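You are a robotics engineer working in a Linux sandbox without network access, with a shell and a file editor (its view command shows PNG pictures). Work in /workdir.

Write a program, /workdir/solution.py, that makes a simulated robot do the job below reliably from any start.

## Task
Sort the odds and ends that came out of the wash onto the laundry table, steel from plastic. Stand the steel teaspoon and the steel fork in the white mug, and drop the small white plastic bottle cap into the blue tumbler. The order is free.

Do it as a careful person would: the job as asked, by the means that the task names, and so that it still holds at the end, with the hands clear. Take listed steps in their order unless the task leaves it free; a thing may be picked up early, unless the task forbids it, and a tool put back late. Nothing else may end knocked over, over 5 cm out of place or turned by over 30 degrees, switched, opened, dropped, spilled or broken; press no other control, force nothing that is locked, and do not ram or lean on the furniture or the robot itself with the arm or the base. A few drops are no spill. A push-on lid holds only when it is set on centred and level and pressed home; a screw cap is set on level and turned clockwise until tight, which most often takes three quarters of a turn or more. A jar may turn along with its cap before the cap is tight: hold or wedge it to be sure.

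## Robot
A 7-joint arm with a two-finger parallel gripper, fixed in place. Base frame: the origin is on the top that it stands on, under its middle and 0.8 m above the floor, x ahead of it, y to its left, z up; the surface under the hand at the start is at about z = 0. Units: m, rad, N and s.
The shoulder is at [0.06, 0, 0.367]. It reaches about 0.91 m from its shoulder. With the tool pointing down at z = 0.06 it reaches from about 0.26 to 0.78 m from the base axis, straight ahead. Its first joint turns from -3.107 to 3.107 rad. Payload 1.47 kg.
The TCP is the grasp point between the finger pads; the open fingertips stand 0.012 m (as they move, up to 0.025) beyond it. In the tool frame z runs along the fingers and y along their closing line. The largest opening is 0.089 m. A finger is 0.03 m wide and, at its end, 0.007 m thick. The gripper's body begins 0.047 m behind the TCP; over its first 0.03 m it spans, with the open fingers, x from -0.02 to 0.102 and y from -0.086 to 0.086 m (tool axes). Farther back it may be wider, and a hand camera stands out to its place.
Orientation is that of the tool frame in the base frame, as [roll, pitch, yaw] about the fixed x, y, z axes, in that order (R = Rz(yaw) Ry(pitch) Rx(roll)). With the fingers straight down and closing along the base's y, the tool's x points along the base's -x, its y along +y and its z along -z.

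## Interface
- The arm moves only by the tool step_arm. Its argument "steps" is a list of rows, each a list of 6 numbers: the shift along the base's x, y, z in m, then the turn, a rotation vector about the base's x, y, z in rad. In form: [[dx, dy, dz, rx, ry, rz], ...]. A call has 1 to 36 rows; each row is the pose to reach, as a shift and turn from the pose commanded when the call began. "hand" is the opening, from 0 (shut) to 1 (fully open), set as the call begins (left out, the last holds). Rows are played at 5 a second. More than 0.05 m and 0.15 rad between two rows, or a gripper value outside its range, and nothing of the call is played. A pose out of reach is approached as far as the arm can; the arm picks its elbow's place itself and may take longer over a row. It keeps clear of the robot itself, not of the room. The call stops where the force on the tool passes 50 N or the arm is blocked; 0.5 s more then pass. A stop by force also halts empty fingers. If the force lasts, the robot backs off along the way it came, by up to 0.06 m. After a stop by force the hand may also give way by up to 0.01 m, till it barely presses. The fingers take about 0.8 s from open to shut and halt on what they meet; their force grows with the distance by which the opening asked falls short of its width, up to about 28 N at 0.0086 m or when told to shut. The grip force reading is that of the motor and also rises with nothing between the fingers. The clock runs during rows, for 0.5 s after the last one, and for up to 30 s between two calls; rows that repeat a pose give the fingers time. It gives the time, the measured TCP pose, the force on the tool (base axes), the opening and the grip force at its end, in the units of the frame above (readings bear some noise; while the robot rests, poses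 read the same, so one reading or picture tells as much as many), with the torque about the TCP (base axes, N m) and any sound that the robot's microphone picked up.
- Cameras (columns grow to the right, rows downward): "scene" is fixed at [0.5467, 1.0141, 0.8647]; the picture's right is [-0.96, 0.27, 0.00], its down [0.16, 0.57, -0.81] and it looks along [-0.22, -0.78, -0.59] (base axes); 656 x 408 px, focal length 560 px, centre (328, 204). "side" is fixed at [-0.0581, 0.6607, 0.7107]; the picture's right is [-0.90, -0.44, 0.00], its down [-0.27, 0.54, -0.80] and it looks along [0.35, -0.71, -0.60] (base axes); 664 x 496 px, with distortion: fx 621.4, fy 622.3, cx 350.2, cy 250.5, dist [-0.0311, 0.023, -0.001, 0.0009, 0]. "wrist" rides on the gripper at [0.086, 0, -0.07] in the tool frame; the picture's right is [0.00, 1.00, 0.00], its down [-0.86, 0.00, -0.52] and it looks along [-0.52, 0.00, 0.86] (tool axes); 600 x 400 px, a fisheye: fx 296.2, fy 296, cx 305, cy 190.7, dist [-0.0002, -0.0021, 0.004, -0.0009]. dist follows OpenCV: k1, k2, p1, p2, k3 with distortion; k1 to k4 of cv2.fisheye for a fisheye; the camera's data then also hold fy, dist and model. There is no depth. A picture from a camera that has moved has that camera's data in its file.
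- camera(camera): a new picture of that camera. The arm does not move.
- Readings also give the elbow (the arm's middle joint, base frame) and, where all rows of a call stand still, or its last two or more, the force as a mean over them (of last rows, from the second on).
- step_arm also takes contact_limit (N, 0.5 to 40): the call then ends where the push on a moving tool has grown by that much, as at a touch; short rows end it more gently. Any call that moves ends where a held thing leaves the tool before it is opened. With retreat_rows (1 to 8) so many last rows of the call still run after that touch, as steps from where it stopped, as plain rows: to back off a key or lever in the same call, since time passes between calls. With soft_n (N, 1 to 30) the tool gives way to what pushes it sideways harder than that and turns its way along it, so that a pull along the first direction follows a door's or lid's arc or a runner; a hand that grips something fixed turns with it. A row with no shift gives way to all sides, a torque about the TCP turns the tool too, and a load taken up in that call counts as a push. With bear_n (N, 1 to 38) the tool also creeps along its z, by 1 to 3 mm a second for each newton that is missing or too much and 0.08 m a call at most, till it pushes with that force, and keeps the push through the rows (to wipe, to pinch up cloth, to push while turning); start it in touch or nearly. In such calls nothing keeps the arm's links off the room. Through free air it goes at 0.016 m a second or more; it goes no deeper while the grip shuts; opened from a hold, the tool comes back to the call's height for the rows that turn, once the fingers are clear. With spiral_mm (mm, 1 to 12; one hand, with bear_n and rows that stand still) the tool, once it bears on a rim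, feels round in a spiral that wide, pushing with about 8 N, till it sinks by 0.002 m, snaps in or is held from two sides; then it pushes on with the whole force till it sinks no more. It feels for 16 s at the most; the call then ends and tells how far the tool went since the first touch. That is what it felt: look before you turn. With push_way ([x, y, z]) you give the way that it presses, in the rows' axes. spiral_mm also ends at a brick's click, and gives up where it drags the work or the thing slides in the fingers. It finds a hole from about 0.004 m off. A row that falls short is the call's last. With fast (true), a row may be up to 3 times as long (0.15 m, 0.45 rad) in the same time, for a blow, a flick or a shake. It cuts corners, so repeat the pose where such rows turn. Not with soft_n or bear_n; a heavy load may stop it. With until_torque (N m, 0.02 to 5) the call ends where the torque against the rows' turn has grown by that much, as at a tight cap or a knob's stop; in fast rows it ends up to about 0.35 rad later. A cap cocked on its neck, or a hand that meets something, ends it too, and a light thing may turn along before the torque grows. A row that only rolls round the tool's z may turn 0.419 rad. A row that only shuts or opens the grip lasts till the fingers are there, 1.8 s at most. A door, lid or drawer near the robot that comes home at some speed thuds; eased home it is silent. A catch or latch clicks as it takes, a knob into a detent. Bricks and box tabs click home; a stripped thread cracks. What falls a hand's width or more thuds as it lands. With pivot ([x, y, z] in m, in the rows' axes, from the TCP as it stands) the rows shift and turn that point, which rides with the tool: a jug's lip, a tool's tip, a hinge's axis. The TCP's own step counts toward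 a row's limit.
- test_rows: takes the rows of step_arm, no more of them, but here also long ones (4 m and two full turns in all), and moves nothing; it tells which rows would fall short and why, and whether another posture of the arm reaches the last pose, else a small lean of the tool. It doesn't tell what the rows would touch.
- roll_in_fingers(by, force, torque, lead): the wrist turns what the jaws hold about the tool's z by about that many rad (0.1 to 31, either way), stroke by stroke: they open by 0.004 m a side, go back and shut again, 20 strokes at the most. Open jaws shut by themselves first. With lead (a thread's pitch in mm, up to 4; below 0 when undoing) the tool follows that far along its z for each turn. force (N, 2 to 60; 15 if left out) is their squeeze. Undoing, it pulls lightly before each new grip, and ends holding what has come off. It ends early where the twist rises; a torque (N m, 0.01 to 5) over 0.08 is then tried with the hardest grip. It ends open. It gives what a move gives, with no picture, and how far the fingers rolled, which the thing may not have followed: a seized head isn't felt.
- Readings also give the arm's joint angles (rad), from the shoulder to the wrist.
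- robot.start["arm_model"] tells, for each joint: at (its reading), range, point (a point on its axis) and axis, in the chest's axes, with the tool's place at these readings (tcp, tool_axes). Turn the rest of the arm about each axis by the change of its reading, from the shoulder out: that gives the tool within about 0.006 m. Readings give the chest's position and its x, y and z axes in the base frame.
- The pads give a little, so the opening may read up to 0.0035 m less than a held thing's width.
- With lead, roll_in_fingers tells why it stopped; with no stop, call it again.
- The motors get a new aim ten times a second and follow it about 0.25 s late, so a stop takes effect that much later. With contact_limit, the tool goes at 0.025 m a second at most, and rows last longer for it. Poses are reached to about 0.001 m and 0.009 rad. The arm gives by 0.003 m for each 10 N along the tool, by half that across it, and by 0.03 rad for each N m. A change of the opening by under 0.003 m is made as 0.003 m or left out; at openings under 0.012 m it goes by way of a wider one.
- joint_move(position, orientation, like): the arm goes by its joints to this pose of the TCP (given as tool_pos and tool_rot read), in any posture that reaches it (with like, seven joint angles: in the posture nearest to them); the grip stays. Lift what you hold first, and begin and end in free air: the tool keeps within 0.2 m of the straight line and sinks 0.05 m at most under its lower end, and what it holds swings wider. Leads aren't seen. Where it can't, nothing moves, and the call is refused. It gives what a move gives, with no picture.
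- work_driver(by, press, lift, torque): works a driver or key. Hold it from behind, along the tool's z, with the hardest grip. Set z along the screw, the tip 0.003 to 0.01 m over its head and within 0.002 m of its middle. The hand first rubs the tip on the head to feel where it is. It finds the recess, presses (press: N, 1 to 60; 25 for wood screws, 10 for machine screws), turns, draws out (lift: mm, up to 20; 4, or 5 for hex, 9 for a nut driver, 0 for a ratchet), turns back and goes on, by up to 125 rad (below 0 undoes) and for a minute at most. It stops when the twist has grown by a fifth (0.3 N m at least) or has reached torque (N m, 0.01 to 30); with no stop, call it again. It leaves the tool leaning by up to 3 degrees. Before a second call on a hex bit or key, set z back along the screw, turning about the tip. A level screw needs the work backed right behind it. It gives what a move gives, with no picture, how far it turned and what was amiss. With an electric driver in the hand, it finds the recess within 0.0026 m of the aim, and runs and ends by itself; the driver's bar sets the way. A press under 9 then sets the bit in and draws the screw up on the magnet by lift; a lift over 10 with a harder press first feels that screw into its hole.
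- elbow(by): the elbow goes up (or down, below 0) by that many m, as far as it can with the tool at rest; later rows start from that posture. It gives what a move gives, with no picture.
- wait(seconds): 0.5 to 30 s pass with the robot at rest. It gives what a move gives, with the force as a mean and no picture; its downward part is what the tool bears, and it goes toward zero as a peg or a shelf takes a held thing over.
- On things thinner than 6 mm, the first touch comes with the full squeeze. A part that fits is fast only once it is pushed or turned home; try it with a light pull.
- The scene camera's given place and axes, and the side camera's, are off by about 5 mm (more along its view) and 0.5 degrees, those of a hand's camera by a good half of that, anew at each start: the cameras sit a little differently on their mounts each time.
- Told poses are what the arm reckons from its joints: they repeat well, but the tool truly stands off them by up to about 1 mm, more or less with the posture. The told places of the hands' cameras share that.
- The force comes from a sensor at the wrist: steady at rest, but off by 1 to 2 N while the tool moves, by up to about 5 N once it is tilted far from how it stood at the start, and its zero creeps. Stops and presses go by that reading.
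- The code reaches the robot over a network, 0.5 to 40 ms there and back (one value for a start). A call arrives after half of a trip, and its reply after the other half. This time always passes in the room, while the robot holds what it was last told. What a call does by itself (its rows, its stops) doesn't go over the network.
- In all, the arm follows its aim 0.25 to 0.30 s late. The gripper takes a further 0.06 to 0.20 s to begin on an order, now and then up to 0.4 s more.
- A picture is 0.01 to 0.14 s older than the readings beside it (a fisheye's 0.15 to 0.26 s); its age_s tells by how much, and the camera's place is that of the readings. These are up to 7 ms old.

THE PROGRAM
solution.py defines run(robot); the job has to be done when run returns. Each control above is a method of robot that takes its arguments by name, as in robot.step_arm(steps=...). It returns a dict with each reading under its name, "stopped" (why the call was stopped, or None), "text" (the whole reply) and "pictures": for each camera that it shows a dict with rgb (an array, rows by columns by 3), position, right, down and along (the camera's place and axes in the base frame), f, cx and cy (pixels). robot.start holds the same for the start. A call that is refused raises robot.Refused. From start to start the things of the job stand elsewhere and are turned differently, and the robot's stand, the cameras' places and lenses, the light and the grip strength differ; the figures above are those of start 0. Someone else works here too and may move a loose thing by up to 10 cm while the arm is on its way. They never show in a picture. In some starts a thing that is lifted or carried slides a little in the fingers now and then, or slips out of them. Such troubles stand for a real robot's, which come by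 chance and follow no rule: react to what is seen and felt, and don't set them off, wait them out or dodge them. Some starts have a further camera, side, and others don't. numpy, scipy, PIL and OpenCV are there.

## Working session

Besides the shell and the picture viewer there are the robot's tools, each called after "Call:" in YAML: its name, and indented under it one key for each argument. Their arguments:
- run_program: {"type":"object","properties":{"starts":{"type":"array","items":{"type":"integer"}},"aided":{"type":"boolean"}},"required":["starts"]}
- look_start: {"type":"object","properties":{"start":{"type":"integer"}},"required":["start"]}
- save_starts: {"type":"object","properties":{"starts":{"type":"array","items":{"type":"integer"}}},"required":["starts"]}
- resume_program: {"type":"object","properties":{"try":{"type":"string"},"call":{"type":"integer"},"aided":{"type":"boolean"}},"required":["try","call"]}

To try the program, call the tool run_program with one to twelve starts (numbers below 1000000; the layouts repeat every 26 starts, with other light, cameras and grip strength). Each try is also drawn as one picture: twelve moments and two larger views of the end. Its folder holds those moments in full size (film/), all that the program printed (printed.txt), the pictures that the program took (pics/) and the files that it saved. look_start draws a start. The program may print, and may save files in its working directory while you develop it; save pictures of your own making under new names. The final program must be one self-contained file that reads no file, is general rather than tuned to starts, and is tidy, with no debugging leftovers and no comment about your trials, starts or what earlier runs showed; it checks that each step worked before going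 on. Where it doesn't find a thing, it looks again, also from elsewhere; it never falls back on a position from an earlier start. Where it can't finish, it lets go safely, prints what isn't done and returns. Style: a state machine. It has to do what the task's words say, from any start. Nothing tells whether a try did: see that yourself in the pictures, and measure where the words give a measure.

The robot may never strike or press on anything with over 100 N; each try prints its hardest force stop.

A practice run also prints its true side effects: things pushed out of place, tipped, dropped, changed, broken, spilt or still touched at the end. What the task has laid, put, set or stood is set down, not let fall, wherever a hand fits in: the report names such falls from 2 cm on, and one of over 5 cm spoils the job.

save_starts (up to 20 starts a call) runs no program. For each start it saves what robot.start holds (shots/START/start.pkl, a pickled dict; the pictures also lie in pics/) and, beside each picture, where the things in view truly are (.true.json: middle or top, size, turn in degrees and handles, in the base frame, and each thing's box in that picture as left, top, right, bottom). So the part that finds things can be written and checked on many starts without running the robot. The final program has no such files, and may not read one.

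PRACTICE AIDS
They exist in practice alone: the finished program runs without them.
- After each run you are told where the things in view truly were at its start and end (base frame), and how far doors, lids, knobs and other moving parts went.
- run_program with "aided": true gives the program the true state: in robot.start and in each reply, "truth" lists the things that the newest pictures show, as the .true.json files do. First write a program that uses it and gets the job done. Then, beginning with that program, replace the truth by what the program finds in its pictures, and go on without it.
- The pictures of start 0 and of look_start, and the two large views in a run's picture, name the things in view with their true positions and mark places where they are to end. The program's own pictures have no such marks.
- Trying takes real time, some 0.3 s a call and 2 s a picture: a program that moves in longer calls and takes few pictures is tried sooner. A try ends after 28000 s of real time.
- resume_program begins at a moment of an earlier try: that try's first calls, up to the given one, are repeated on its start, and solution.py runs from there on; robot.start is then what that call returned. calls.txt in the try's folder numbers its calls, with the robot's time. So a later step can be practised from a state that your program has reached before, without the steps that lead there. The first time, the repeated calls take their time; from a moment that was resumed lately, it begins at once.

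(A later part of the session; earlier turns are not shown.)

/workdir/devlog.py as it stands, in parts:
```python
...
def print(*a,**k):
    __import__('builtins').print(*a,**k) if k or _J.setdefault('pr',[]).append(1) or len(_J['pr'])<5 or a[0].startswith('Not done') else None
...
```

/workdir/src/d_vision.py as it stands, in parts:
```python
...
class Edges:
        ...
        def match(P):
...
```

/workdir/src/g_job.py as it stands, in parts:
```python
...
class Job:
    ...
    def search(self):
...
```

View /workdir/runs/039_start2008/film.png

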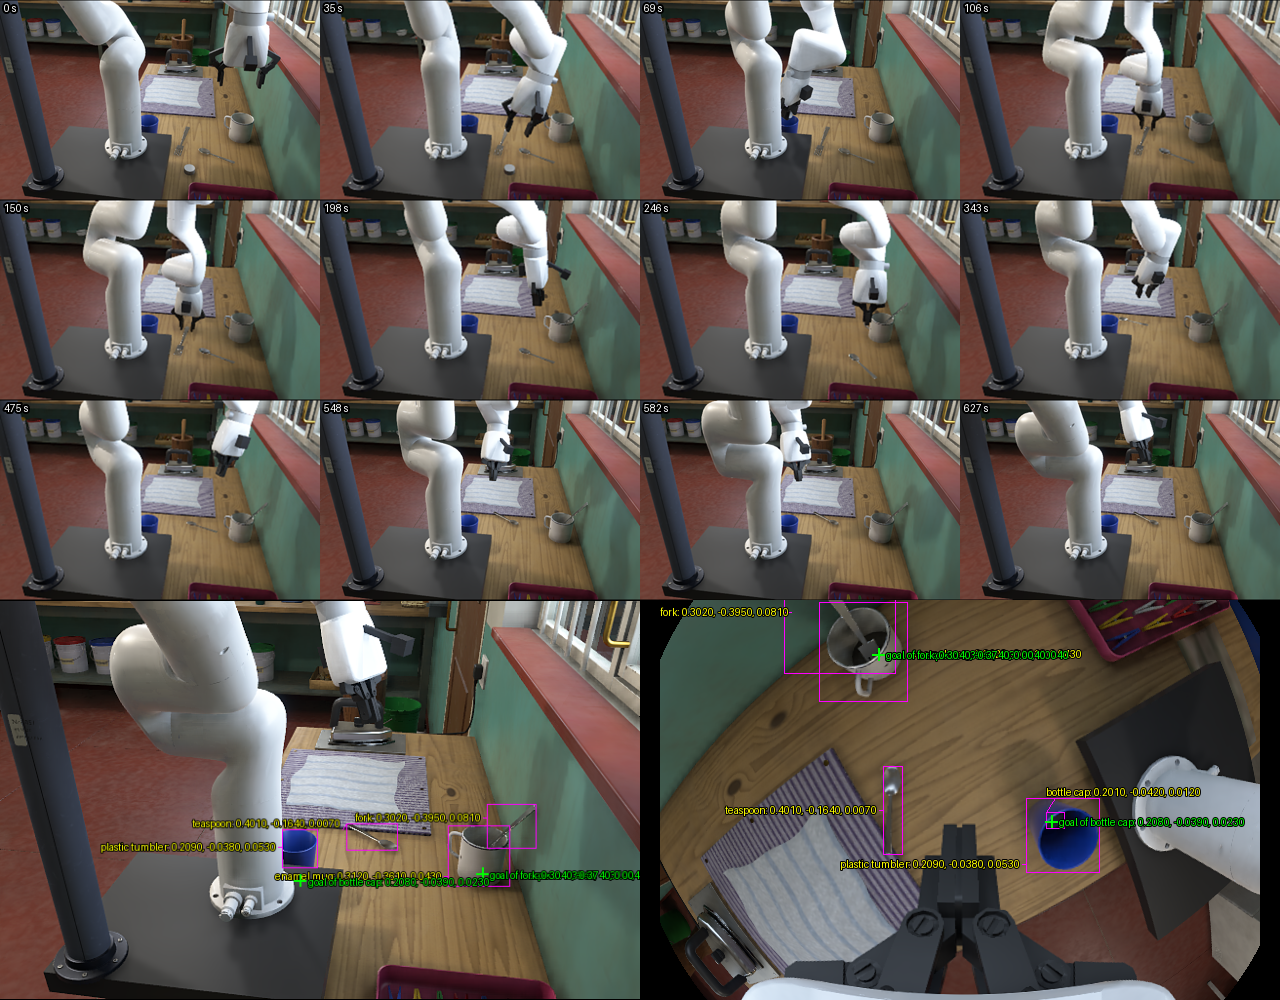

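```bash
cd /workdir && cat src/d_vision.py
```

```text
# ---------------------------------------------------------------- seeing

def ramp(x, zero, one):
    return np.clip((x - zero) / (one - zero), 0, 1).astype(np.float32)


def sample(image, uv):
    """The image's values at pixel positions of any shape; zero outside of it."""
    flat = uv.reshape(-1, 2).astype(np.float32)
    rows = np.resize(flat, (len(flat) // 1024 + 1, 1024, 2))
    values = cv2.remap(image, rows[..., 0], rows[..., 1], cv2.INTER_LINEAR)
    return values.reshape(-1, *image.shape[2:])[:len(flat)].reshape(uv.shape[:-1] + image.shape[2:])


def tints(rgb):
    """Log colour ratios (red to green, blue to green) and log brightness."""
    log = np.log(np.asarray(rgb, np.float32) + 6)
    return np.stack([log[..., 0] - log[..., 1], log[..., 2] - log[..., 1]], -1), log.mean(-1)


class View:
    """One picture, with its lens, its colour classes and the parts of it that the robot hides."""

    def __init__(self, picture, robot_balls):
        self.rgb = np.ascontiguousarray(picture["rgb"][..., :3], np.uint8)
        self.position = np.array(picture["position"], float)
        self.axes = np.array([picture["right"], picture["down"], picture["along"]], float)
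        self.told = self.position, self.axes
        self.focal = np.array([picture["f"], picture.get("fy", picture["f"])])
        self.centre = np.array([picture["cx"], picture["cy"]])
        self.dist = np.array(picture.get("dist", np.zeros(5)), float)
        self.fisheye = picture.get("model") == "fisheye"
        self.open = self.unhidden(robot_balls)
        self.smooth = cv2.GaussianBlur(self.rgb.astype(np.float32), (0, 0), 0.7)
        hue, strength, value = np.moveaxis(cv2.cvtColor(self.smooth / 255, cv2.COLOR_RGB2HSV), -1, 0)
        lit = value > 0.08
        self.maps = {name: (mask & lit).astype(np.float32) for name, mask in {
            "wood": (hue > 22) & (hue < 55) & (strength > 0.28),
            "green": (hue > 100) & (hue < 200) & (strength > 0.12),
            "pink": (hue > 315) & (hue < 352) & (strength > 0.45)}.items()}

    def remount(self, offset):
        """Shifts and turns the camera from its told place, in its own axes."""
        position, axes = self.told
        self.position, self.axes = position + offset[:3] @ axes, Rotation.from_rotvec(offset[3:]).as_matrix().T @ axes

    def project(self, P):
        x, y, z = np.moveaxis((P - self.position) @ self.axes.T, -1, 0)
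        k = self.dist
        if self.fisheye:
            r = np.hypot(x, y) + 1e-12
            angle = np.arctan2(r, z)
            scale = angle * np.polyval([*k[3::-1], 1], np.minimum(angle, 1.4) ** 2) / r
            a, b = x * scale, y * scale
        else:
            a, b = x / np.maximum(z, 1e-3), y / np.maximum(z, 1e-3)
            r2 = a * a + b * b
            scale = np.polyval([k[4], k[1], k[0], 1], np.minimum(r2, 1))
            a, b = (a * scale + 2 * k[2] * a * b + k[3] * (r2 + 2 * a * a),
                    b * scale + 2 * k[3] * a * b + k[2] * (r2 + 2 * b * b))
        return np.stack([a, b], -1) * self.focal + self.centre

    def unhidden(self, balls, step=4):
        """1 where the picture shows neither the robot nor the lens's dark corners."""
        height, width = self.rgb.shape[:2]
        columns, rows = np.meshgrid(np.arange(step / 2, width, step), np.arange(step / 2, height, step))
        flat = (np.stack([columns, rows], -1) - self.centre) / self.focal
        r = np.linalg.norm(flat, axis=-1, keepdims=True) + 1e-9
        angle = r if self.fisheye else np.arctan(r)
        rays = np.concatenate([flat / r * np.sin(angle), np.cos(angle)], -1) @ self.axes
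        balls = np.vstack([balls, [(0.06, 0, z, 0.062 if z < 0.13 else 0.054) for z in np.arange(0.11, 0.4, 0.03)],
                           [(-0.1, 0.17, z, 0.038) for z in np.arange(0.11, 0.8, 0.03)]])
        to = balls[:, :3] - self.position
        distance = np.linalg.norm(to, axis=1)
        seen = distance > balls[:, 3] + 0.01
        spread = np.arcsin(balls[seen, 3] / distance[seen]) + 0.012
        hidden = (rays @ unit(to[seen]).T > np.cos(spread)).any(-1) | (angle[..., 0] > 1.05)
        crossings = (np.array(PLATE)[:, None, None] - self.position) / np.where(rays == 0, 1e-9, rays)
        enter, leave = crossings.min(0).max(-1), crossings.max(0).min(-1)
        hidden |= (enter < leave + 0.004) & (leave > 0)
        return cv2.resize((~hidden).astype(np.float32), (width, height), interpolation=cv2.INTER_NEAREST)

    def balance(self, room):
        """Adds the colour classes that depend on the light; the table's wood is the grey card."""
        u, v = np.meshgrid(np.arange(-0.2, 0.7, 0.01), room.wall - np.arange(0.01, TABLE_DEPTH, 0.01))
        uv = self.project(room.to_base(u, v))
        wood = sample(self.smooth, uv)[sample(self.maps["wood"] * self.open, uv) > 0.9]
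        wood_tint, wood_light = (np.median(x, 0) for x in tints(wood if len(wood) > 30 else [(150, 120, 70)]))
        tint, light = tints(self.smooth)
        red, blue = np.moveaxis(tint - (wood_tint - WOOD_TINT), -1, 0)
        # Glossy sides mirror the table, so both classes reach some way toward the wood's colour.
        warm = np.clip((red * WOOD_TINT[0] + blue * WOOD_TINT[1]) / (WOOD_TINT @ WOOD_TINT), 0, 0.3)
        self.maps["white"] = (ramp(np.hypot(red - warm * WOOD_TINT[0], blue - warm * WOOD_TINT[1]), 0.28, 0.12)
                              * ramp(light - wood_light, -1.25, -0.85))
        self.maps["blue"] = ramp(np.minimum(blue, (blue - red) / 1.6), 0.2, 0.4)
        self.maps["faint blue"] = ramp(blue, -0.3, 0.05) * ramp(blue - red, -0.5, -0.1)
        return self

    def without(self, things, grow=2):
        """The open part of the picture, less what these things cover."""
        covered = np.zeros(self.open.shape, np.uint8)
        for thing in things:
            hull = cv2.convexHull(np.clip(self.project(thing.points()), -2000, 2000).round().astype(np.int32))
            cv2.fillConvexPoly(covered, hull, 1)
        return self.open * (1 - cv2.dilate(covered, np.ones((2 * grow + 1,) * 2, np.uint8)))

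    def share_of(self, colour, P):
        """The share of each row of points that shows this colour, and the share that is in sight at all."""
        uv = self.project(P)
        seen = sample(self.open, uv)
        return (sample(self.maps[colour], uv) * seen).sum(-1) / (seen.sum(-1) + 1e-6), seen.mean(-1)

    def share_seen(self, thing, others=()):
        return sample(self.without(others), self.project(thing.points())).mean()

    def error_at(self, point):
        """How far off a place that is read from this view may be."""
        return 0.011 * np.sum((point - self.position) ** 2) / self.position[2]


def find_wall(views, near=None):
    """Angle and distance of the line where the wood meets the green wall, and how much of it was seen."""
    def best(angles, distances, gap):
        angle, distance, u = np.meshgrid(angles, distances, np.arange(-0.1, 0.9, 0.01), indexing="ij")
        line = heading(angle) * distance[..., None] + heading(angle + np.pi / 2) * u[..., None]
        votes = sum((1 if view.fisheye else 0.3)
                    * (sample(view.maps["wood"], view.project(line - gap * heading(angle)))
                       * sample(view.maps["green"], view.project(line + gap * heading(angle)))).sum(-1)
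                    for view in views)
        i, j = np.unravel_index(cv2.GaussianBlur(votes, (3, 3), 0).argmax(), votes.shape)
        return angles[i], distances[j], votes[i, j]

    angle, distance = near or best(np.radians(np.arange(-180, 180, 2.0)), np.arange(0.25, 0.7, 0.01), 0.02)[:2]
    return best(angle + np.radians(np.arange(-3, 3.1, 0.25)), distance + np.arange(-0.03, 0.031, 0.002), 0.005)


def find_tray(views, room):
    """The box, in table axes, round the pink tray, or None. It errs on the large side."""
    u, v = np.meshgrid(np.arange(-0.6, 0.9, 0.004), room.wall - np.arange(0, TABLE_DEPTH, 0.004))
    votes = looks = 1e-3
    for view in views:
        uv, weight = view.project(room.to_base(u, v, TRAY_HEIGHT)), 3 if view.fisheye else 1
        votes = votes + weight * sample(view.maps["pink"] * view.open, uv)
        looks = looks + weight * sample(view.open, uv)
    mask = cv2.morphologyEx(((votes > 0.4 * looks) & (looks > 0.5)).astype(np.uint8), cv2.MORPH_CLOSE, np.ones((5, 5)))
    count, labels, stats, _ = cv2.connectedComponentsWithStats(cv2.morphologyEx(mask, cv2.MORPH_OPEN, np.ones((3, 3))))
    if count < 2 or stats[1:, cv2.CC_STAT_AREA].max() < 250:
        return None
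    patch = labels == 1 + stats[1:, cv2.CC_STAT_AREA].argmax()
    return np.array([(u[patch].min() - 0.05, v[patch].min(), -1), (u[patch].max(), room.wall, TRAY_HEIGHT + 0.004)])


def fit_tray(views, room):
    """The tray's box with its two sides toward the work set where the best views show them."""
    box = room.tray.copy()
    for corner, axis, outward in ((1, 0, 1), (0, 1, -1)):
        edges = box[corner, axis] + outward * np.arange(-0.08, 0.04, 0.001)
        along = box[1 - corner, 1 - axis] - outward * np.linspace(-0.04, -0.17, 30)
        u, v = (edges[:, None], along)[::1 - 2 * axis]
        found = []
        for view in views:
            (foot, seen), (rim, _) = (view.share_of("pink", room.to_base(u, v, z)) for z in (0.005, TRAY_HEIGHT))
            if min(foot.max(), rim.max()) > 0.7:
                last = min(np.flatnonzero(foot > 0.5)[-1], np.flatnonzero(rim > 0.5)[-1])
                if last < len(edges) - 8 and seen[last:last + 8].min() > 0.4:
                    found.append((view.error_at(room.to_base(u, v).mean((0, 1))), edges[last]))
        if found:
            box[corner, axis] = np.median([edge for _, edge in sorted(found)[:3]]) + outward * 0.003
    return box


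def climb(score, start, steps):
    """Improves the parameters start on ever finer grids; score rates many sets of them at once."""
    best = np.array(start, float)
    grid = np.stack(np.meshgrid(*[np.arange(-2, 3)] * len(best)), -1).reshape(-1, len(best))
    grid = grid[np.argsort(np.abs(grid).sum(1), kind="stable")[:140]]
    for step in steps:
        trials = best + grid * step
        scores = score(trials, step[0])
        best = trials[scores.argmax()]
    return best, float(scores.max())


def outline_score(view, shape, at, lying, blur, mask, bleed=1.0):
    """How well the shape's colour fills its outline and stops there, from 0 to 1, for many places at once.

    bleed: by how many pixels the colour runs over the outline."""
    uv = view.project(shape.rings(at, lying))
    corner = np.take_along_axis(uv, (uv @ heading(np.linspace(0, 2 * np.pi, 24, endpoint=False))[:, :2].T)
                                .argmax(1)[..., None], 1)
    edge = np.roll(corner, -1, 1) - corner
    length = np.linalg.norm(edge, axis=-1)
    outward = (edge[..., ::-1] * (1, -1) / (length[..., None] + 1e-9))[:, :, None]
    rim = corner[:, :, None] + np.array([1 / 6, 1 / 2, 5 / 6])[:, None] * edge[:, :, None]
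    rim = rim + np.reshape(bleed, (-1, 1, 1, 1)) * outward
    middle = uv.mean(1)[:, None, None]
    pixels = view.focal[0] / np.linalg.norm(np.c_[at, np.zeros(len(at))] - view.position, axis=1)
    band = np.maximum(1.2, (blur + 0.0012) * pixels)[:, None, None, None]
    layers = np.dstack([view.maps[shape.colour], mask, view.maps.get("faint " + shape.colour, view.maps[shape.colour])])
    inside, outside = (sample(layers, rim + side * band * outward) for side in (-1, 1))
    core = np.max([sample(view.maps[shape.colour], rim + share * (middle - rim))
                   for share in ((0.2, 0.5) if shape.is_vessel else (0.7,))], 0)
    weight = length[..., None] * inside[..., 1] * outside[..., 1]
    total = np.maximum(weight.sum((1, 2)), 0.7 * 3 * length.sum(1))
    contrast = (weight * (inside - outside)[..., ::2].max(-1)).sum((1, 2)) / total
    filled = (weight * core).sum((1, 2)) / (weight.sum((1, 2)) + 1e-6)
    return contrast * (0.3 + 0.7 * filled)


def search_places(room, near, radius, step):
    u, v = np.meshgrid(np.arange(*TABLE_SPAN, step), room.wall - np.arange(0.01, TABLE_DEPTH, step))
    P = room.to_base(u, v).reshape(-1, 3)
    keep = room.on_table(P)
    if near is not None:
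        keep &= np.linalg.norm(P[:, :2] - near, axis=1) < radius
    return P[keep, :2]


def find_round(view, room, shape, others=(), near=None, radius=0.15, may_lie=False):
    """The best fit of a mug, tumbler or cap in this view, or None."""
    step = shape.rim / 4
    mask = view.without(others)
    places = search_places(room, near, radius, step)
    found = []
    for lying in (False, True)[:1 + may_lie]:
        middles = np.c_[places, np.full(len(places), shape.rim if lying else 0.9 * shape.height)]
        probes = middles[:, None] + 0.75 * shape.rim * heading(np.arange(8) * np.pi / 4)
        trials = places[sample(view.maps[shape.colour] * mask, view.project(probes)).mean(1) > 0.4]
        trials = np.c_[trials, np.ones(len(trials))]
        if lying:
            trials = np.array([(*p, yaw) for p in trials[::2] for yaw in np.arange(12) * np.pi / 6])
        if not len(trials):
            continue

        def score(x, blur):
            return outline_score(view, shape, x[:, :2], x[:, 3] if lying else None, blur, mask, x[:, 2].clip(0, 2.5))

        scores = np.concatenate([score(trials[i:i + 2000], step) for i in range(0, len(trials), 2000)])
        size = trials.shape[1]
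        for _ in range(4 if lying else 2):
            start = trials[scores.argmax()]
            if scores.max() > 0.15:
                x = climb(score, start, np.outer((0.5, 0.2, 0.07, 0.03), (step, step, 3, 0.3)[:size]))[0]
                found.append(replace(shape, at=tuple(x[:2]), lying=x[3] if lying else None,
                                     score=float(score(x[None], shape.rim / 12)[0]) - 0.12 * lying))
            scores[np.linalg.norm((trials - start) * (1, 1, 0, 0.03)[:size], axis=1) < shape.rim] = -1
    return max(found, key=lambda thing: thing.score, default=None)


def find_ears(views, mug):
    """The ways in which the mug's handle may stand out: all that no view shows to be bare."""
    ways = np.linspace(0, 2 * np.pi, 24, endpoint=False)
    out, z, aside = (x.ravel() for x in np.meshgrid((0.058, 0.064), np.linspace(0.03, 0.068, 6), (-0.1, 0, 0.1)))
    P = np.r_[mug.at, 0] + heading(ways[:, None] + aside) * out[:, None] + z[:, None] * UP
    bare = np.zeros(len(ways), bool)
    for view in views:
        uv = view.project(P)
        seen = sample(view.without([mug]), uv) > 0.9
        white = (sample(view.maps["white"], uv) * seen).sum(1) / np.maximum(seen.sum(1), 1)
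        bare |= (seen.mean(1) > 0.6) & (white < 0.08)
    return tuple(ways[~bare])


class FlatMap:
    """The table from above as one view shows it, marked where something narrow differs from what lies round it."""

    def __init__(self, view, room, others, low, high, cell):
        self.room, self.low, self.cell = room, np.array(low), cell
        u, v = np.meshgrid(np.arange(low[0], high[0], cell), np.arange(low[1], high[1], cell))
        P = room.to_base(u, v, 0.002)
        uv = view.project(P)
        tray = cv2.dilate(cv2.morphologyEx(view.maps["pink"], cv2.MORPH_OPEN, np.ones((3, 3))), np.ones((7, 7)))
        self.valid = ((sample(view.without(others) - tray, uv) > 0.9) & room.on_table(P)).astype(np.float32)
        rgb = sample(view.smooth, uv)
        if self.valid.any():
            nearest = distance_transform_edt(self.valid == 0, return_distances=False, return_indices=True)
            wide = cv2.blur(rgb * self.valid[..., None], (41, 41)) / (cv2.blur(self.valid, (41, 41))[..., None] + 1e-6)
            rgb = np.where(self.valid[..., None] > 0, rgb, wide[tuple(nearest)])
        ground = cv2.medianBlur(np.clip(rgb, 0, 255).astype(np.uint8), int(0.025 / cell) * 2 + 1)
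        (tint, light), (ground_tint, ground_light) = tints(rgb), tints(ground)
        self.odd = self.valid * ramp(np.hypot(np.linalg.norm(tint - ground_tint, axis=-1),
                                              0.4 * np.maximum(np.abs(light - ground_light) - 0.25, 0)), 0.05, 0.33)

    def read(self, P):
        return sample(np.dstack([self.odd, self.valid]), ((P @ self.room.axes.T)[..., :2] - self.low) / self.cell)


def stencil(shape, cell):
    """Points on and round a utensil, from its middle, and how far each is covered by it."""
    along, across = np.meshgrid(np.arange(-shape.length / 2 - 0.012, shape.length / 2 + 0.012, 0.0005),
                                np.arange(-0.022, 0.0221, 0.0005))
    on = shape.covers(along, across)
    near = distance_transform_edt(~on) * 0.0005 < 0.009
    soft = cv2.GaussianBlur(on.astype(np.float32), (0, 0), 0.7 * cell / 0.0005)
    pick = (slice(None, None, round(cell / 0.0005)),) * 2
    return tuple(x[pick][near[pick]] for x in (along, across, soft))


def flat_score(flat, points, trials, share=0.85):
    """How well a utensil's stencil matches the map at each (x, y, yaw), up to 1 if this share of it is in sight."""
    along, across, cover = points
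    P = (np.c_[trials[:, :2], np.zeros(len(trials))][:, None] + heading(trials[:, 2])[:, None] * along[:, None]
         + heading(trials[:, 2] + np.pi / 2)[:, None] * across[:, None])
    odd, valid = np.moveaxis(flat.read(P), -1, 0)
    count = valid.sum(1, keepdims=True) + 1e-6
    a = valid * (odd - (valid * odd).sum(1, keepdims=True) / count)
    b = valid * (cover - (valid * cover).sum(1, keepdims=True) / count)
    match = (a * b).sum(1) / np.sqrt(((a * a).sum(1) + 0.004 * count[:, 0]) * (b * b).sum(1) + 1e-9)
    return match * np.sqrt(np.minimum(1, (valid * cover).sum(1) / cover.sum() / share))


def find_utensil(view, room, shape, others=(), near=None, radius=0.15):
    """The best fit of a fork or spoon that lies flat on the table in this view, or None."""
    places = search_places(room, near, radius, 0.005)
    if not len(places):
        return None
    Q = places @ room.axes[:2, :2].T
    flat = FlatMap(view, room, others, Q.min(0) - 0.11, Q.max(0) + 0.11, 0.002)
    along, across, cover = points = stencil(shape, 0.002)
    allowed = np.zeros(flat.odd.shape, np.uint8)
    allowed[tuple(((Q - flat.low) / flat.cell).round().astype(int).T[::-1])] = 1
    allowed = cv2.dilate(allowed, np.ones((5, 5))) > 0
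    size, trials = int(shape.length / 2 / flat.cell) + 10, []
    for yaw in np.radians(np.arange(0, 360, 5)):
        offset = (np.outer(along, heading(yaw)) + np.outer(across, heading(yaw + np.pi / 2))) @ room.axes[:2].T
        kernel = np.zeros((2 * size + 1,) * 2, np.float32)
        np.add.at(kernel, tuple((offset / flat.cell + size).round().astype(int).T[::-1]), cover - cover.mean())
        response = cv2.filter2D(flat.odd, -1, kernel, borderType=cv2.BORDER_CONSTANT) * allowed
        peaks = np.argwhere(allowed & (response == cv2.dilate(response, np.ones((9, 9)))))
        peaks = peaks[np.argsort(-response[tuple(peaks.T)])[:20]]
        trials += [(*room.to_base(*(flat.low + peak[::-1] * flat.cell))[:2], yaw) for peak in peaks]
    if not trials:
        return None
    trials, found = np.array(trials), []
    scores = flat_score(flat, points, trials)
    for _ in range(6):
        start = trials[scores.argmax()]
        found.append(climb(lambda x, _: flat_score(flat, points, x), start, np.outer((1, 0.5), (0.002, 0.002, 0.03))))
        apart = trials - start
        scores[(np.linalg.norm(apart[:, :2], axis=1) < 0.03) & (np.cos(apart[:, 2]) > 0.8)] = -1
    x = max(found, key=lambda f: f[1])[0]
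    return fit_utensil(view, room, replace(shape, at=tuple(x[:2]), yaw=x[2]), others)


def fit_utensil(view, room, guess, others=()):
    """Refines the place of a utensil."""
    middle = (guess.middle @ room.axes.T)[:2]
    flat = FlatMap(view, room, others, middle - 0.14, middle + 0.14, 0.001)
    pixel = np.linalg.norm(guess.middle - view.position) / view.focal[0]
    points = stencil(guess, 0.001 if pixel < 0.0012 else 0.0015)
    x, score = climb(lambda x, _: flat_score(flat, points, x), (*guess.at, guess.yaw),
                     np.outer((1, 0.5, 0.2), (0.0015, 0.0015, 0.015)))
    return replace(guess, at=tuple(x[:2]), yaw=x[2], score=score)


def lies_there(view, room, utensil):
    """Whether a view from right over its handle shows the utensil at its known place, and not farther along."""
    middle = (utensil.middle @ room.axes.T)[:2]
    flat = FlatMap(view, room, (), middle - 0.2, middle + 0.2, 0.001)
    along, aside = (x.reshape(-1, 1) for x in np.meshgrid(np.arange(-20, 21) * 0.005, np.arange(-4, 5) * 0.001))
    at = utensil.middle + along * heading(utensil.yaw) + aside * heading(utensil.yaw + np.pi / 2)
    scores = flat_score(flat, stencil(utensil, 0.0015), np.c_[at[:, :2], np.full(len(at), utensil.yaw)], 0.1)
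    shift = np.abs(along[:, 0])
    return scores[shift < 0.012].max() > max(0.45, scores[shift > 0.03].max() - 0.2)


def find(view, room, name, others, near=None, radius=0.15):
    """The thing of this name where the view clearly shows it, or None."""
    shape = SHAPES[name]
    if isinstance(shape, Utensil):
        fit = find_utensil(view, room, shape, others, near, radius)
    else:
        fit = find_round(view, room, shape, others, near, radius, may_lie=name != "mug")
    if fit is None or fit.score < {"tumbler": 0.5, "mug": 0.58, "cap": 0.8}.get(name, 0.74):
        return None
    fit = replace(fit, error=view.error_at(fit.middle) / view.share_seen(fit, others).clip(0.4, 1) ** 2)
    return replace(fit, ears=find_ears([view], fit)) if name == "mug" else fit


def floor_contrast(view, tumbler, height=0.018):
    """How much lighter one part of the tumbler's floor is than another; an empty floor is evenly dark."""
    x, y = np.meshgrid(*[np.linspace(-0.024, 0.024, 25)] * 2)
    P = np.stack([x, y, np.full_like(x, height)], -1)[np.hypot(x, y) < 0.024] + tumbler.grip_spot
    at_rim = view.position + (P - view.position) * (view.position[2] - tumbler.height) / (view.position[2] - height)
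    P = P[np.linalg.norm(at_rim[:, :2] - tumbler.at, axis=1) < tumbler.rim - 0.005]
    red = np.log(sample(view.smooth, view.project(P))[:, 0] + 6) if len(P) else [0]
    return np.subtract(*np.percentile(red, (80, 10)))


class Edges:
    """The edges that a view shows in and round the mug, less the mug's own: how clear each is and how it runs.

    An edge's normal is kept as a squared complex number, so that it counts alike whichever side is the lighter."""

    def __init__(self, view, mug):
        self.view, self.mug = view, mug
        log = np.log(view.rgb.astype(np.float32) + 12)
        fine = cv2.GaussianBlur(log, (0, 0), 0.9) - 0.7 * cv2.GaussianBlur(log, (0, 0), 2.5)
        field = ((cv2.Sobel(fine, -1, 1, 0) + 1j * cv2.Sobel(fine, -1, 0, 1)) ** 2).sum(-1)
        size = np.abs(field)
        crest = size >= 0.5 * cv2.dilate(size, np.ones((3, 3)))
        self.field = field * view.open * crest / (size + 2 * np.percentile(size[view.open > 0], 30) + 0.08)
        ring = heading(np.arange(48) * np.pi / 24)
        floor, inner, outer = (view.project(mug.grip_spot + z * UP + radius * ring) for radius, z in (
            (mug.foot - 0.0035, MUG_FLOOR), (mug.rim - 0.004, mug.height), (mug.rim, mug.height)))
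        for circle in (floor, inner, outer):
            self.strike_out(circle, 5)
        self.mouth = cv2.fillConvexPoly(np.zeros_like(view.open), outer.round().astype(np.int32), 1)
        self.scale = np.ptp(outer, axis=0).max() / (2 * mug.rim)

    @staticmethod
    def normals(uv):
        return (np.roll(uv, 1, -2) - np.roll(uv, -1, -2)) @ (0.5j, -0.5) + 1e-9

    def strike_out(self, uv, width=3):
        """Leaves the edges that run along this closed row of pixels out of further matches."""
        ways, corners = np.zeros(self.field.shape), uv.round().astype(int).tolist()
        for a, b, way in zip(corners, corners[1:] + corners, np.angle(self.normals(uv)) + 2 * np.pi):
            cv2.line(ways, a, b, way, width)
        self.field[(ways > 0) & (np.cos(np.angle(self.field) - 2 * ways) > 0.6)] = 0

    def matcher(self, blur, size):
        """A function that tells for closed rows of points, round a thing this long, how well they run along edges.

        It weighs the whole outline against the part that is seen in the mug's mouth, and gives up to 1."""
        layers = cv2.GaussianBlur(np.dstack([self.field.real, self.field.imag]), (0, 0), blur) * np.hypot(1, blur)
        layers = np.dstack([layers, self.mouth]).astype(np.float32)

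        def match(P):
            uv = self.view.project(P)
            normal, (real, imaginary, in_mouth) = self.normals(uv), np.moveaxis(sample(layers, uv), -1, 0)
            length = np.abs(normal)
            fit = np.minimum(1, ((real - 1j * imaginary) * (normal / length) ** 2).real)
            in_sight = np.maximum(in_mouth, P[..., 2] > self.mug.height)
            means = [(fit * length * part).sum(1) / np.maximum((length * part).sum(1), least * size * self.scale)
                     for part, least in ((in_sight, 1.4), (in_mouth, 0.9))]
            return np.sqrt(np.maximum(means, 0).prod(0))

        return match


def contour(shape, cell=0.0005):
    """Points round a utensil's outline: how far each is from its tip, and to its side."""
    back, across = np.meshgrid(np.arange(-0.002, shape.length + 0.002, cell), np.arange(-0.015, 0.0151, cell))
    on = shape.covers(shape.length / 2 - back, across).astype(np.uint8)
    columns, rows = max(cv2.findContours(on, cv2.RETR_EXTERNAL, cv2.CHAIN_APPROX_NONE)[0], key=len)[::6, 0].T
    return back[rows, columns], across[rows, columns]


def fit_standing(edges, shape, alone):
    """The best fit of a utensil that leans in the mug: its score, its place from the mug's foot, and its outline.

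    One that is alone there rests on the floor and the rim."""
    mug, (back, across) = edges.mug, contour(shape)

    def frame(x):
        """The tip, the way up and the way across, for rows of (x, y, z, way, lean, roll)."""
        way, lean, roll = x[:, 3], x[:, 4:5], x[:, 5:]
        up, level = heading(way) * np.sin(lean) + UP * np.cos(lean), heading(way + np.pi / 2)
        return x[:, :3], up, level * np.cos(roll) + np.cross(up, level) * np.sin(roll)

    def outline(x):
        tip, up, side = (v[:, None] for v in frame(x))
        return mug.grip_spot + tip + up * back[:, None] + side * across[:, None]

    def score(match, x, _=None):
        tip, up, _ = frame(x)
        at_rim = tip + up * (mug.height - tip[:, 2:]) / up[:, 2:]
        out, raised = np.linalg.norm([at_rim[:, :2], tip[:, :2]], axis=-1), tip[:, 2] - MUG_FLOOR
        faults = [50 * (out.max(0) - mug.foot + 0.002), -50 * raised, (20 if alone else 2) * raised,
                  8 * alone * (0.028 - out[0]), 0.5 * (0.42 - x[:, 4]), 0.1 * np.abs(x[:, 5])]
        return match(outline(x)) - np.maximum(faults, 0).sum(0)

    spots = np.vstack([r * heading(np.arange(0, 2 * np.pi, 0.005 / r)) for r in np.arange(0.004, 0.036, 0.006)])
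    tip, rest = (x.reshape(-1, 3) for x in np.broadcast_arrays(spots[:, None], spots))
    trials = np.c_[tip + MUG_FLOOR * UP, np.arctan2(*(rest - tip).T[1::-1]),
                   np.arctan2(np.linalg.norm(rest - tip, axis=1), mug.height - MUG_FLOOR), np.zeros(len(tip))]
    trials = trials[trials[:, 4] > 0.25]
    rough, fine = (partial(score, edges.matcher(blur, shape.length)) for blur in (2, 1))
    steps = np.outer((1, 1, 0.5, 0.5), (0.002, 0.002, 0.004, 0.03, 0.03, 0.2))
    starts = trials[np.argsort(-np.concatenate([rough(part) for part in np.array_split(trials, 10)]))[:40]]
    x, value = max((climb(fine, start, steps) for start in starts), key=lambda fit: fit[1])
    tip, up, _ = (v[0] for v in frame(x[None]))
    return value, Standing(tip, tip + shape.length * up), outline(x[None])[0]


def find_standing(view, mug, names):
    """Those of these utensils that a view from above shows standing in the mug, with their places from its foot."""
    edges, found = Edges(view, mug), {}
    for name in names if unit(view.position - mug.landmark)[2] > 0.92 else ():
        score, standing, outline = fit_standing(edges, SHAPES[name], alone=not found)
        if score > (0.17 if found else 0.24):
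            found[name] = standing
            edges.strike_out(view.project(outline))
    return found
```

```bash
cd /workdir && cat src/dd_eyes.py lib.py t9.py devlog.py probe2.py
```

```text
# ---------------------------------------------------------------- keeping track

@dataclass(frozen=True, eq=False)
class Sighting:
    """A line of sight of the hand's camera, in its own axes, to a point of known height."""
    position: np.ndarray
    axes: np.ndarray
    ray: np.ndarray
    height: float
    error: float


def meeting_point(sightings, offset):
    """Where the sightings agree if the camera sits off its mount by offset, and how far each misses that."""
    position, axes, ray, height, error = (np.array(x) for x in zip(*(vars(s).values() for s in sightings)))
    origin = position + offset[:3] @ axes
    way = np.einsum("ni,nij->nj", ray + np.cross(offset[3:], ray), axes)
    P = (origin + way * ((height - origin[:, 2]) / way[:, 2])[:, None])[:, :2]
    middle = np.average(P, 0, error ** -2)
    return middle, (P - middle) / error[:, None]


class Eyes:
    """Keeps what is known of the room up to date, and learns on the way how the hand's camera sits on its mount."""

    def __init__(self, room):
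        self.room = room
        self.views = []           # the newest ones from the hand
        self.tracks = {}          # the sightings of one thing at one place, under the first of them
        self.offset = np.zeros(6)

    def prepare(self, view):
        if view.fisheye:
            view.remount(self.offset)
        return view.balance(self.room)

    def observe(self, view, ignore=()):
        """Takes in a view. Gives the names of the things that it shows."""
        things, seen, others = self.room.things, set(), self.room.in_mug
        for name in (name for name in SHAPES if name not in ignore):
            old, new = things.get(name), None
            if view.fisheye or not (old and old.sightings):
                new = self.find_again(view, name, others) if old else find(view, self.room, name, others)
            if new:
                seen.add(name)
                things[name] = merged(old, self.sighted(view, new) if view.fisheye else new)
            if name in things:
                others.append(new or old)
        if view.fisheye:
            self.views = self.views[-11:] + [view]
            self.calibrate()
        self.room.add_wood(lambda P: sample(view.maps["wood"] * view.open, view.project(P)) > 0.9)
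        return seen

    def find_again(self, view, name, others):
        """Looks for a thing where it was, then elsewhere. Forgets it if its place is plainly empty."""
        old = self.room.things[name]
        new = find(view, self.room, name, others, old.at, 0.015 + 2 * old.error)
        if not new and view.error_at(old.middle) < 0.006 and view.share_seen(old, others) > 0.85:
            new = find(view, self.room, name, others)
            if not new and (isinstance(old, Utensil) or self.lacks_colour(view, old)):
                del self.room.things[name]
        elif new and old.sightings and view.share_seen(new, () if old.is_vessel else others) < 0.8:
            return None
        return new

    @staticmethod
    def lacks_colour(view, thing):
        share, seen = view.share_of(thing.colour, (thing.points() + thing.middle) / 2)
        return seen > 0.8 and share < 0.3

    def still_there(self, view, name):
        """False if the view shows that this vessel has been moved; its place is then brought up to date."""
        old, others = self.room.things[name], self.room.in_mug
        new = find(view, self.room, name, others)
        if new and view.share_seen(new) > 0.4 and np.linalg.norm(new.middle - old.middle) > 0.012 + 2 * new.error:
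            round_it = old.at + 0.003 * np.array(list(product((-1, 0, 1), repeat=2)))
            if new.score > outline_score(view, old, round_it, None, old.rim / 12, view.without(others)).max() + 0.25:
                self.room.things[name] = new
                return False
        elif not new and self.lacks_colour(view, old):
            del self.room.things[name]
            return False
        return True

    @staticmethod
    def sighted(view, thing):
        error = thing.error * (0.5 if thing.is_vessel else 0.25)
        ray = (thing.landmark - view.position) @ view.axes.T
        return replace(thing, sightings=(Sighting(*view.told, ray, thing.landmark[2], error),))

    def calibrate(self):
        """Finds the offset at which all sightings agree best, and sets the room right by it."""
        room, tracked = self.room, {name: thing for name, thing in self.room.things.items() if thing.sightings}
        self.tracks.update({thing.sightings[0]: thing.sightings for thing in tracked.values()})

        def misses(offset):
            return np.concatenate([offset / MOUNT_SPREAD] + [meeting_point(track, offset)[1].ravel()
                                                             for track in self.tracks.values()])

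        self.offset = least_squares(misses, self.offset, x_scale=MOUNT_SPREAD, loss="soft_l1").x
        for view in self.views:
            view.remount(self.offset)
        for name, thing in tracked.items():
            room.things[name] = replace(thing, at=tuple(meeting_point(thing.sightings[-6:], self.offset)[0]))
        angle, distance, votes = find_wall(self.views, (room.angle, room.wall))
        if votes > 60:
            room.set_wall(angle, distance)
        if room.tray is not None:
            room.tray = fit_tray(self.views, room)
import glob as _g
for _f in sorted(_g.glob('/workdir/src/*.py')): exec(compile(open(_f).read(),_f,'exec'))
from dev import load,starts,save,tile,pic
np.set_printoptions(precision=3,suppress=True,linewidth=200)
NAMES={'tumbler':'plastic tumbler','mug':'enamel mug','cap':'bottle cap','fork':'fork','teaspoon':'teaspoon'}
def rballs(arm,q,op):
    F=arm.frames(q); hb=hand_balls(op)
    return np.vstack([np.c_[arm.link_balls(F)[0],LINK_BALLS[:,4]],np.c_[apply(F[0,6]@arm.tool,hb[:,:3]),hb[:,3]]])
def layout(l):
    T={}
    for s in starts():
        if s%26==l: T.update(load(s)[1])
    out={}
    for n,t in NAMES.items():
        if t in T:
            c=T[t]['centre']; yaw=np.radians(T[t]['yaw'])
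            if n=='mug': c=np.array(c)-0.0147*heading(yaw); out[n]=replace(SHAPES[n],at=tuple(c[:2]),ears=(yaw-0.26,yaw,yaw+0.26))
            elif n in('fork','teaspoon'): out[n]=replace(SHAPES[n],at=tuple(c[:2]),yaw=yaw)
            else: out[n]=replace(SHAPES[n],at=tuple(c[:2]),lying=(np.radians(94) if c[2]<0.05 and n=='tumbler' else None))
    if 'mug' not in out and 'mug' in T:
        yaw=np.radians(T['mug']['yaw']); out['mug']=replace(SHAPES['mug'],at=tuple(T['mug']['top'][:2]),ears=(yaw-0.26,yaw,yaw+0.26))
    return out
import pickle
def look(fn):
    d=pickle.load(open(fn,'rb')); r=d['room']; room=Room(r['angle'],r['wall']); room.tray=None if r['tray'] is None else np.array(r['tray'])
    room.things={n:replace(SHAPES[n],**{k:v for k,v in t.items() if hasattr(SHAPES[n],k)}) for n,t in r['things'].items()}
    v=View(d['picture'],d['balls'])
    if 'offset' in d:
        room.standing={n:Standing(*x) for n,x in r['standing'].items()}; room.wood=r['wood']; room.wood_depth=r['wood_depth']
        if v.fisheye: v.remount(d['offset'])
    return v.balance(room),room,d
def looks(run): return sorted(_g.glob(f'/workdir/runs/{run}*/look_*.pkl'))
from lib import *
import sys
ims=[]
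for a in sys.argv[1:]:
    run,ns=a.split(':'); L=looks(run)
    for fn in (L[slice(*map(int,ns.split('-')))] if '-' in ns else [f for f in L if int(f[-7:-4]) in map(int,ns.split(','))]):
        v,room,d=look(fn); im=(v.rgb*(0.6+0.4*v.open[...,None])).astype(np.uint8); im=cv2.resize(im,(600,400))
        cv2.putText(im,run[-7:]+' '+fn[-7:-4]+' '+str(d['state'])+' '+str(d['name']),(5,20),0,0.6,(255,255,0),2); ims.append(im)
im=tile(ims,3 if len(ims)>4 else 2)
save('pics/a.png',im if im.shape[1]<1500 else cv2.resize(im,None,fx=0.8,fy=0.8,interpolation=cv2.INTER_AREA))
# development logging (never part of the final program)
import time as _t, pickle as _p, traceback as _tb
np.set_printoptions(precision=4,suppress=True,linewidth=200)
_N={'tumbler':'plastic tumbler','mug':'enamel mug','cap':'bottle cap','fork':'fork','teaspoon':'teaspoon'}
_L=open('log.txt','w'); _J={'n':0,'pic':0,'truth':{}}
def _log(*a):
    if _L.tell()>2e6: raise SystemExit("log too long")
    print(*a,file=_L,flush=True)
_call=Body.call
def _c(self,control,**k):
    try: r=_call(self,control,**k)
    except Setback as e:
        _log('   REFUSED',control,'q',self.q,'->',np.array(k.get('like',0)),np.array(k.get('position',0))); raise
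    _J['n']+=1; R=self.reading; job=_J.get('job')
    tr={n:t for t in R.get('truth',[]) for n,m in _N.items() if t['name']==m}
    for n,t in tr.items():
        o=_J['truth'].get(n)
        if o and np.linalg.norm(np.subtract(o['centre'],t['centre']))>0.004 and not(job and job.holding and job.name==n): _log('   MOVED',n,o['centre'],'->',t['centre'],t['yaw'],t['tilt'])
    _J['truth'].update(tr)
    if control!='wait':
        extra=''
        if job and job.holding and job.name in tr:
            t=tr[job.name]; c=apply(np.linalg.inv(self.tool),np.array(t['centre'])); off=((c-job.hold.spine.mean(0))*1000).round(1); extra=f" off={off}"
            if np.linalg.norm(off-_J.get('off',off*0))>4: extra+=' SLID'; _J['off']=off
        elif job and not job.holding: _J.pop('off',0)
        odd=[x for x in R if x not in _J.setdefault('keys',set(R)) and x not in('mean force','taken') and not x.startswith(('joints allow','stopped'))]
        for x in odd: extra+=f' {x}: {R.pop(x)}'
        _log(f"  {_J['n']} {control} {k.get('camera','')}{k.get('hand','')} cl={k.get('contact_limit','')} t={R['time']:.1f} p={np.array(R['tool_pos'])} f={np.array(R['contact_force'])} m={np.array(R['moment'])} w={R['grip_width']} g={R['grasp_force']}",
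             ('dq=%.2f'%np.abs(self.q-k['like']).max()) if 'like' in k else '',('LEFT' if 'left the tool' in r else 'TOUCH' if 'as much as was asked' in r else r[:90]) if r else '',extra)
    return r
Body.call=_c
_obs=Eyes.observe
def _o(self,view,ignore=()):
    t0=_t.time(); seen=_obs(self,view,ignore); out=[]
    for n,t in self.room.things.items():
        tr=_J['truth'].get(n); e=''
        if tr:
            c=np.array(tr['centre'])[:2]
            if n=='mug': c=c-0.0147*heading(np.radians(tr['yaw']))[:2]; e=f" ears{len(t.ears)}{'' if any(np.cos(w-np.radians(tr['yaw']))>0.98 for w in t.ears) else 'MISS'}"
            e=f" d={np.linalg.norm(c-t.at)*1000:.1f}"+e
            if isinstance(t,Utensil): e+=f" dy={(np.degrees(t.yaw)-tr['yaw']+180)%360-180:.0f}"
        out.append(f"{'*' if n in seen else ''}{n[:4]} {t.score:.2f} e={t.error*1000:.0f}{e}"+('' if tr else f' {np.array(t.at)}'))
    r=self.room
    _log('   OBS',' | '.join(out),f'{_t.time()-t0:.1f}s',(self.offset*1000).round(1),f'wall {r.wall:.3f} {np.degrees(r.angle):.1f}','' if r.tray is None else f'tray {r.tray[1,0]:.3f} {r.tray[0,1]:.3f}'); return seen
Eyes.observe=_o
_look=Job.look
def _lk(self,camera='wrist'):
    v=_look(self,camera); r=self.room
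    _p.dump(dict(picture=self.body.reading['pictures'][camera],balls=self.body.balls(self.hold.cover if self.holding else None),offset=self.eyes.offset,
        room=r.__dict__|{'things':{n:{k:x for k,x in t.__dict__.items() if k!='sightings'} for n,t in r.things.items()},'standing':{n:(t.foot,t.top) for n,t in r.standing.items()}},truth=dict(_J['truth']),state=_J.get('state'),name=self.name,tool=self.body.tool,q=self.body.q,
        spine=self.hold.spine if self.holding else None,placed=set(self.placed),camera=camera),open(f"look_{_J['n']:03d}.pkl",'wb'))
    return v
Job.look=_lk
_fs=fit_standing
_lt=lies_there
def lies_there(*a):
    v=_lt(*a); _log('   NOTE lies',v); return v
def fit_standing(edges,shape,alone):
    v,s,o=_fs(edges,shape,alone); tr=_J['truth'].get('fork' if shape.tines else 'teaspoon'); d=s.top-s.foot
    _log(f"   NOTE standing {'fork' if shape.tines else 'spoon'} {v:.2f} lean {np.degrees(np.arccos(unit(d)[2])):.0f}", f"true lean {90-tr['tilt']} z {tr['centre'][2]} d={((s.top+s.foot)/2+edges.mug.grip_spot-tr['centre'])*1000}" if tr else ''); return v,s,o
_fc=floor_contrast
def floor_contrast(*a):
    v=_fc(*a); _log(f'   NOTE floor {v:.2f}'); return v
_rt=Planner.route
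def _r(self,a,b,opening,load=None,landing=None,rounds=60):
    t0=_t.time(); r=_rt(self,a,b,opening,load,landing,rounds)
    if load is not None or r is None: _log('   ROUTE','careful' if landing else 'plain',None if r is None else len(r),f'dq={np.linalg.norm(a-b):.1f} {_t.time()-t0:.1f}s')
    return r
Planner.route=_r
def _wrap(name):
    f=getattr(Job,name)
    def g(self):
        _J['job']=self; _J['state']=name; _log('STATE',name,self.name,f"[{_t.time()-_J.setdefault('t0',_t.time()):.0f}s]")
        try: r=f(self)
        except Setback as e: _log('SETBACK',self.name,name,e); raise
        except Exception: _log('SETBACK CRASH',_tb.format_exc()); raise
        if name=='approach' and self.hold:
            T=self.hold.line[-1]; u=self.hold.thing
            if isinstance(u,Utensil): a=heading(u.yaw); _log(f'   HOLD pitch {np.degrees(np.arcsin(T[:3,2]@a)):.0f}{"B" if T[:3,0]@a>0 else "A"} w={self.hold.width:.4f} shift={self.shifting} spine={self.hold.spine.ravel()}')
        return r
    setattr(Job,name,g)
for _s in State: _wrap(_s.name.lower())
def print(*a,**k):
    __import__('builtins').print(*a,**k) if k or _J.setdefault('pr',[]).append(1) or len(_J['pr'])<5 or a[0].startswith('Not done') else None
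def run(robot):
    _J['truth'].update({n:t for t in robot.start.get('truth',[]) for n,m in _N.items() if t['name']==m})
    Job(robot).run()
def run(robot):
    job=Job(robot); job.placed=set(LIFTED); job.start_pictures={}
    for c in ('scene','side','wrist'):
        try: job.start_pictures[c]=job.body.picture(c)
        except Setback: pass
    job.run()
LIFTED=('cap','fork')
MAX_TRIES=4
```

```bash
cd /workdir
cat > t37.py <<'E'
import glob,re,collections,numpy as np
tot=collections.Counter()
for f in sorted(glob.glob('/workdir/runs/0[23]*/log.txt')):
    run=f.split('/')[-2]
    if run[:3] in('021','022','023','024','037','038'): continue
    holds=[];cur=None;state=name=None
    for l in open(f):
        if l.startswith('STATE'): _,state,name=l.split()[:3]; continue
        m=re.search(r'off=\[([^]]*)\]',l)
        if not re.match(r'  \d+ ',l): continue
        if m:
            off=np.array(m.group(1).split(),float); w=float(re.search(r' w=(\S+)',l).group(1))
            if cur is None: cur=dict(name=name,first=off,slid=[],lost=False,last=off if 'LEFT' not in l else off*0); holds.append(cur)
            opened=re.match(r'  \d+ step_arm 0\.\d\d',l)
            if opened: cur=None; continue
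            if 'LEFT' in l: cur['lost']=state; cur=None; continue
            if np.linalg.norm(off-cur['last'])>3 and state!='deliver': cur['slid'].append((off-cur['last']).round(0).tolist())
            cur['last']=off
    if not holds: continue
    s=' '.join(f"{h['name'][0]}{'X' if h['lost'] else ''}{h['slid'] or ''}" for h in holds)
    print(run,s[:200])
    for h in holds: k='cap' if h['name']=='cap' else 'ut'; tot[k]+=1; tot[k+' lost']+=bool(h['lost']); tot[k+' slid']+=bool(h['slid'])
print(tot)
E
python t37.py
```

```text
020_start10 c[[1.0, 0.0, 6.0]] t tX t tX f[[0.0, 0.0, 4.0]] t
020_start11 c t t f
020_start12 c t t f f
020_start13 c t f
020_start31 c t f
020_start8 c[[-0.0, 0.0, -4.0]] tX f[[1.0, -0.0, 4.0], [1.0, 0.0, 5.0], [1.0, 0.0, 5.0]]
020_start9 c t f
025_start14 c f t
025_start15 cX c f t t
025_start16 c f tX
025_start17 c f t t
025_start18 c fX fX f t
025_start19 c fX f[[0.0, 0.0, 3.0]] tX
026_start20 c f t
026_start21 c f t
026_start22 c f t
026_start23 c fX[[-9.0, 5.0, 12.0]] t t
026_start24 c f tX
026_start25 c f t
030_start21 c f t
030_start23 c f
030_start24 c c f t
030_start25 c f t
036_start23 t[[-2.0, 1.0, 3.0]]
039_start2002 c f[[0.0, 1.0, 6.0], [1.0, -0.0, 4.0]] tX tX t
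039_start2004 c f t t
039_start2006 c f f t
039_start2007 c fX fX f tX t[[-1.0, 0.0, 3.0]]
039_start2008 c fX f tX tX t tX tX tX tX
039_start2009 c f f t t
039_start2010 c f t
039_start2012 c fX fX f tX tX t
Counter({'ut': 95, 'cap': 33, 'ut lost': 26, 'ut slid': 7, 'cap slid': 2, 'cap lost': 1})
```

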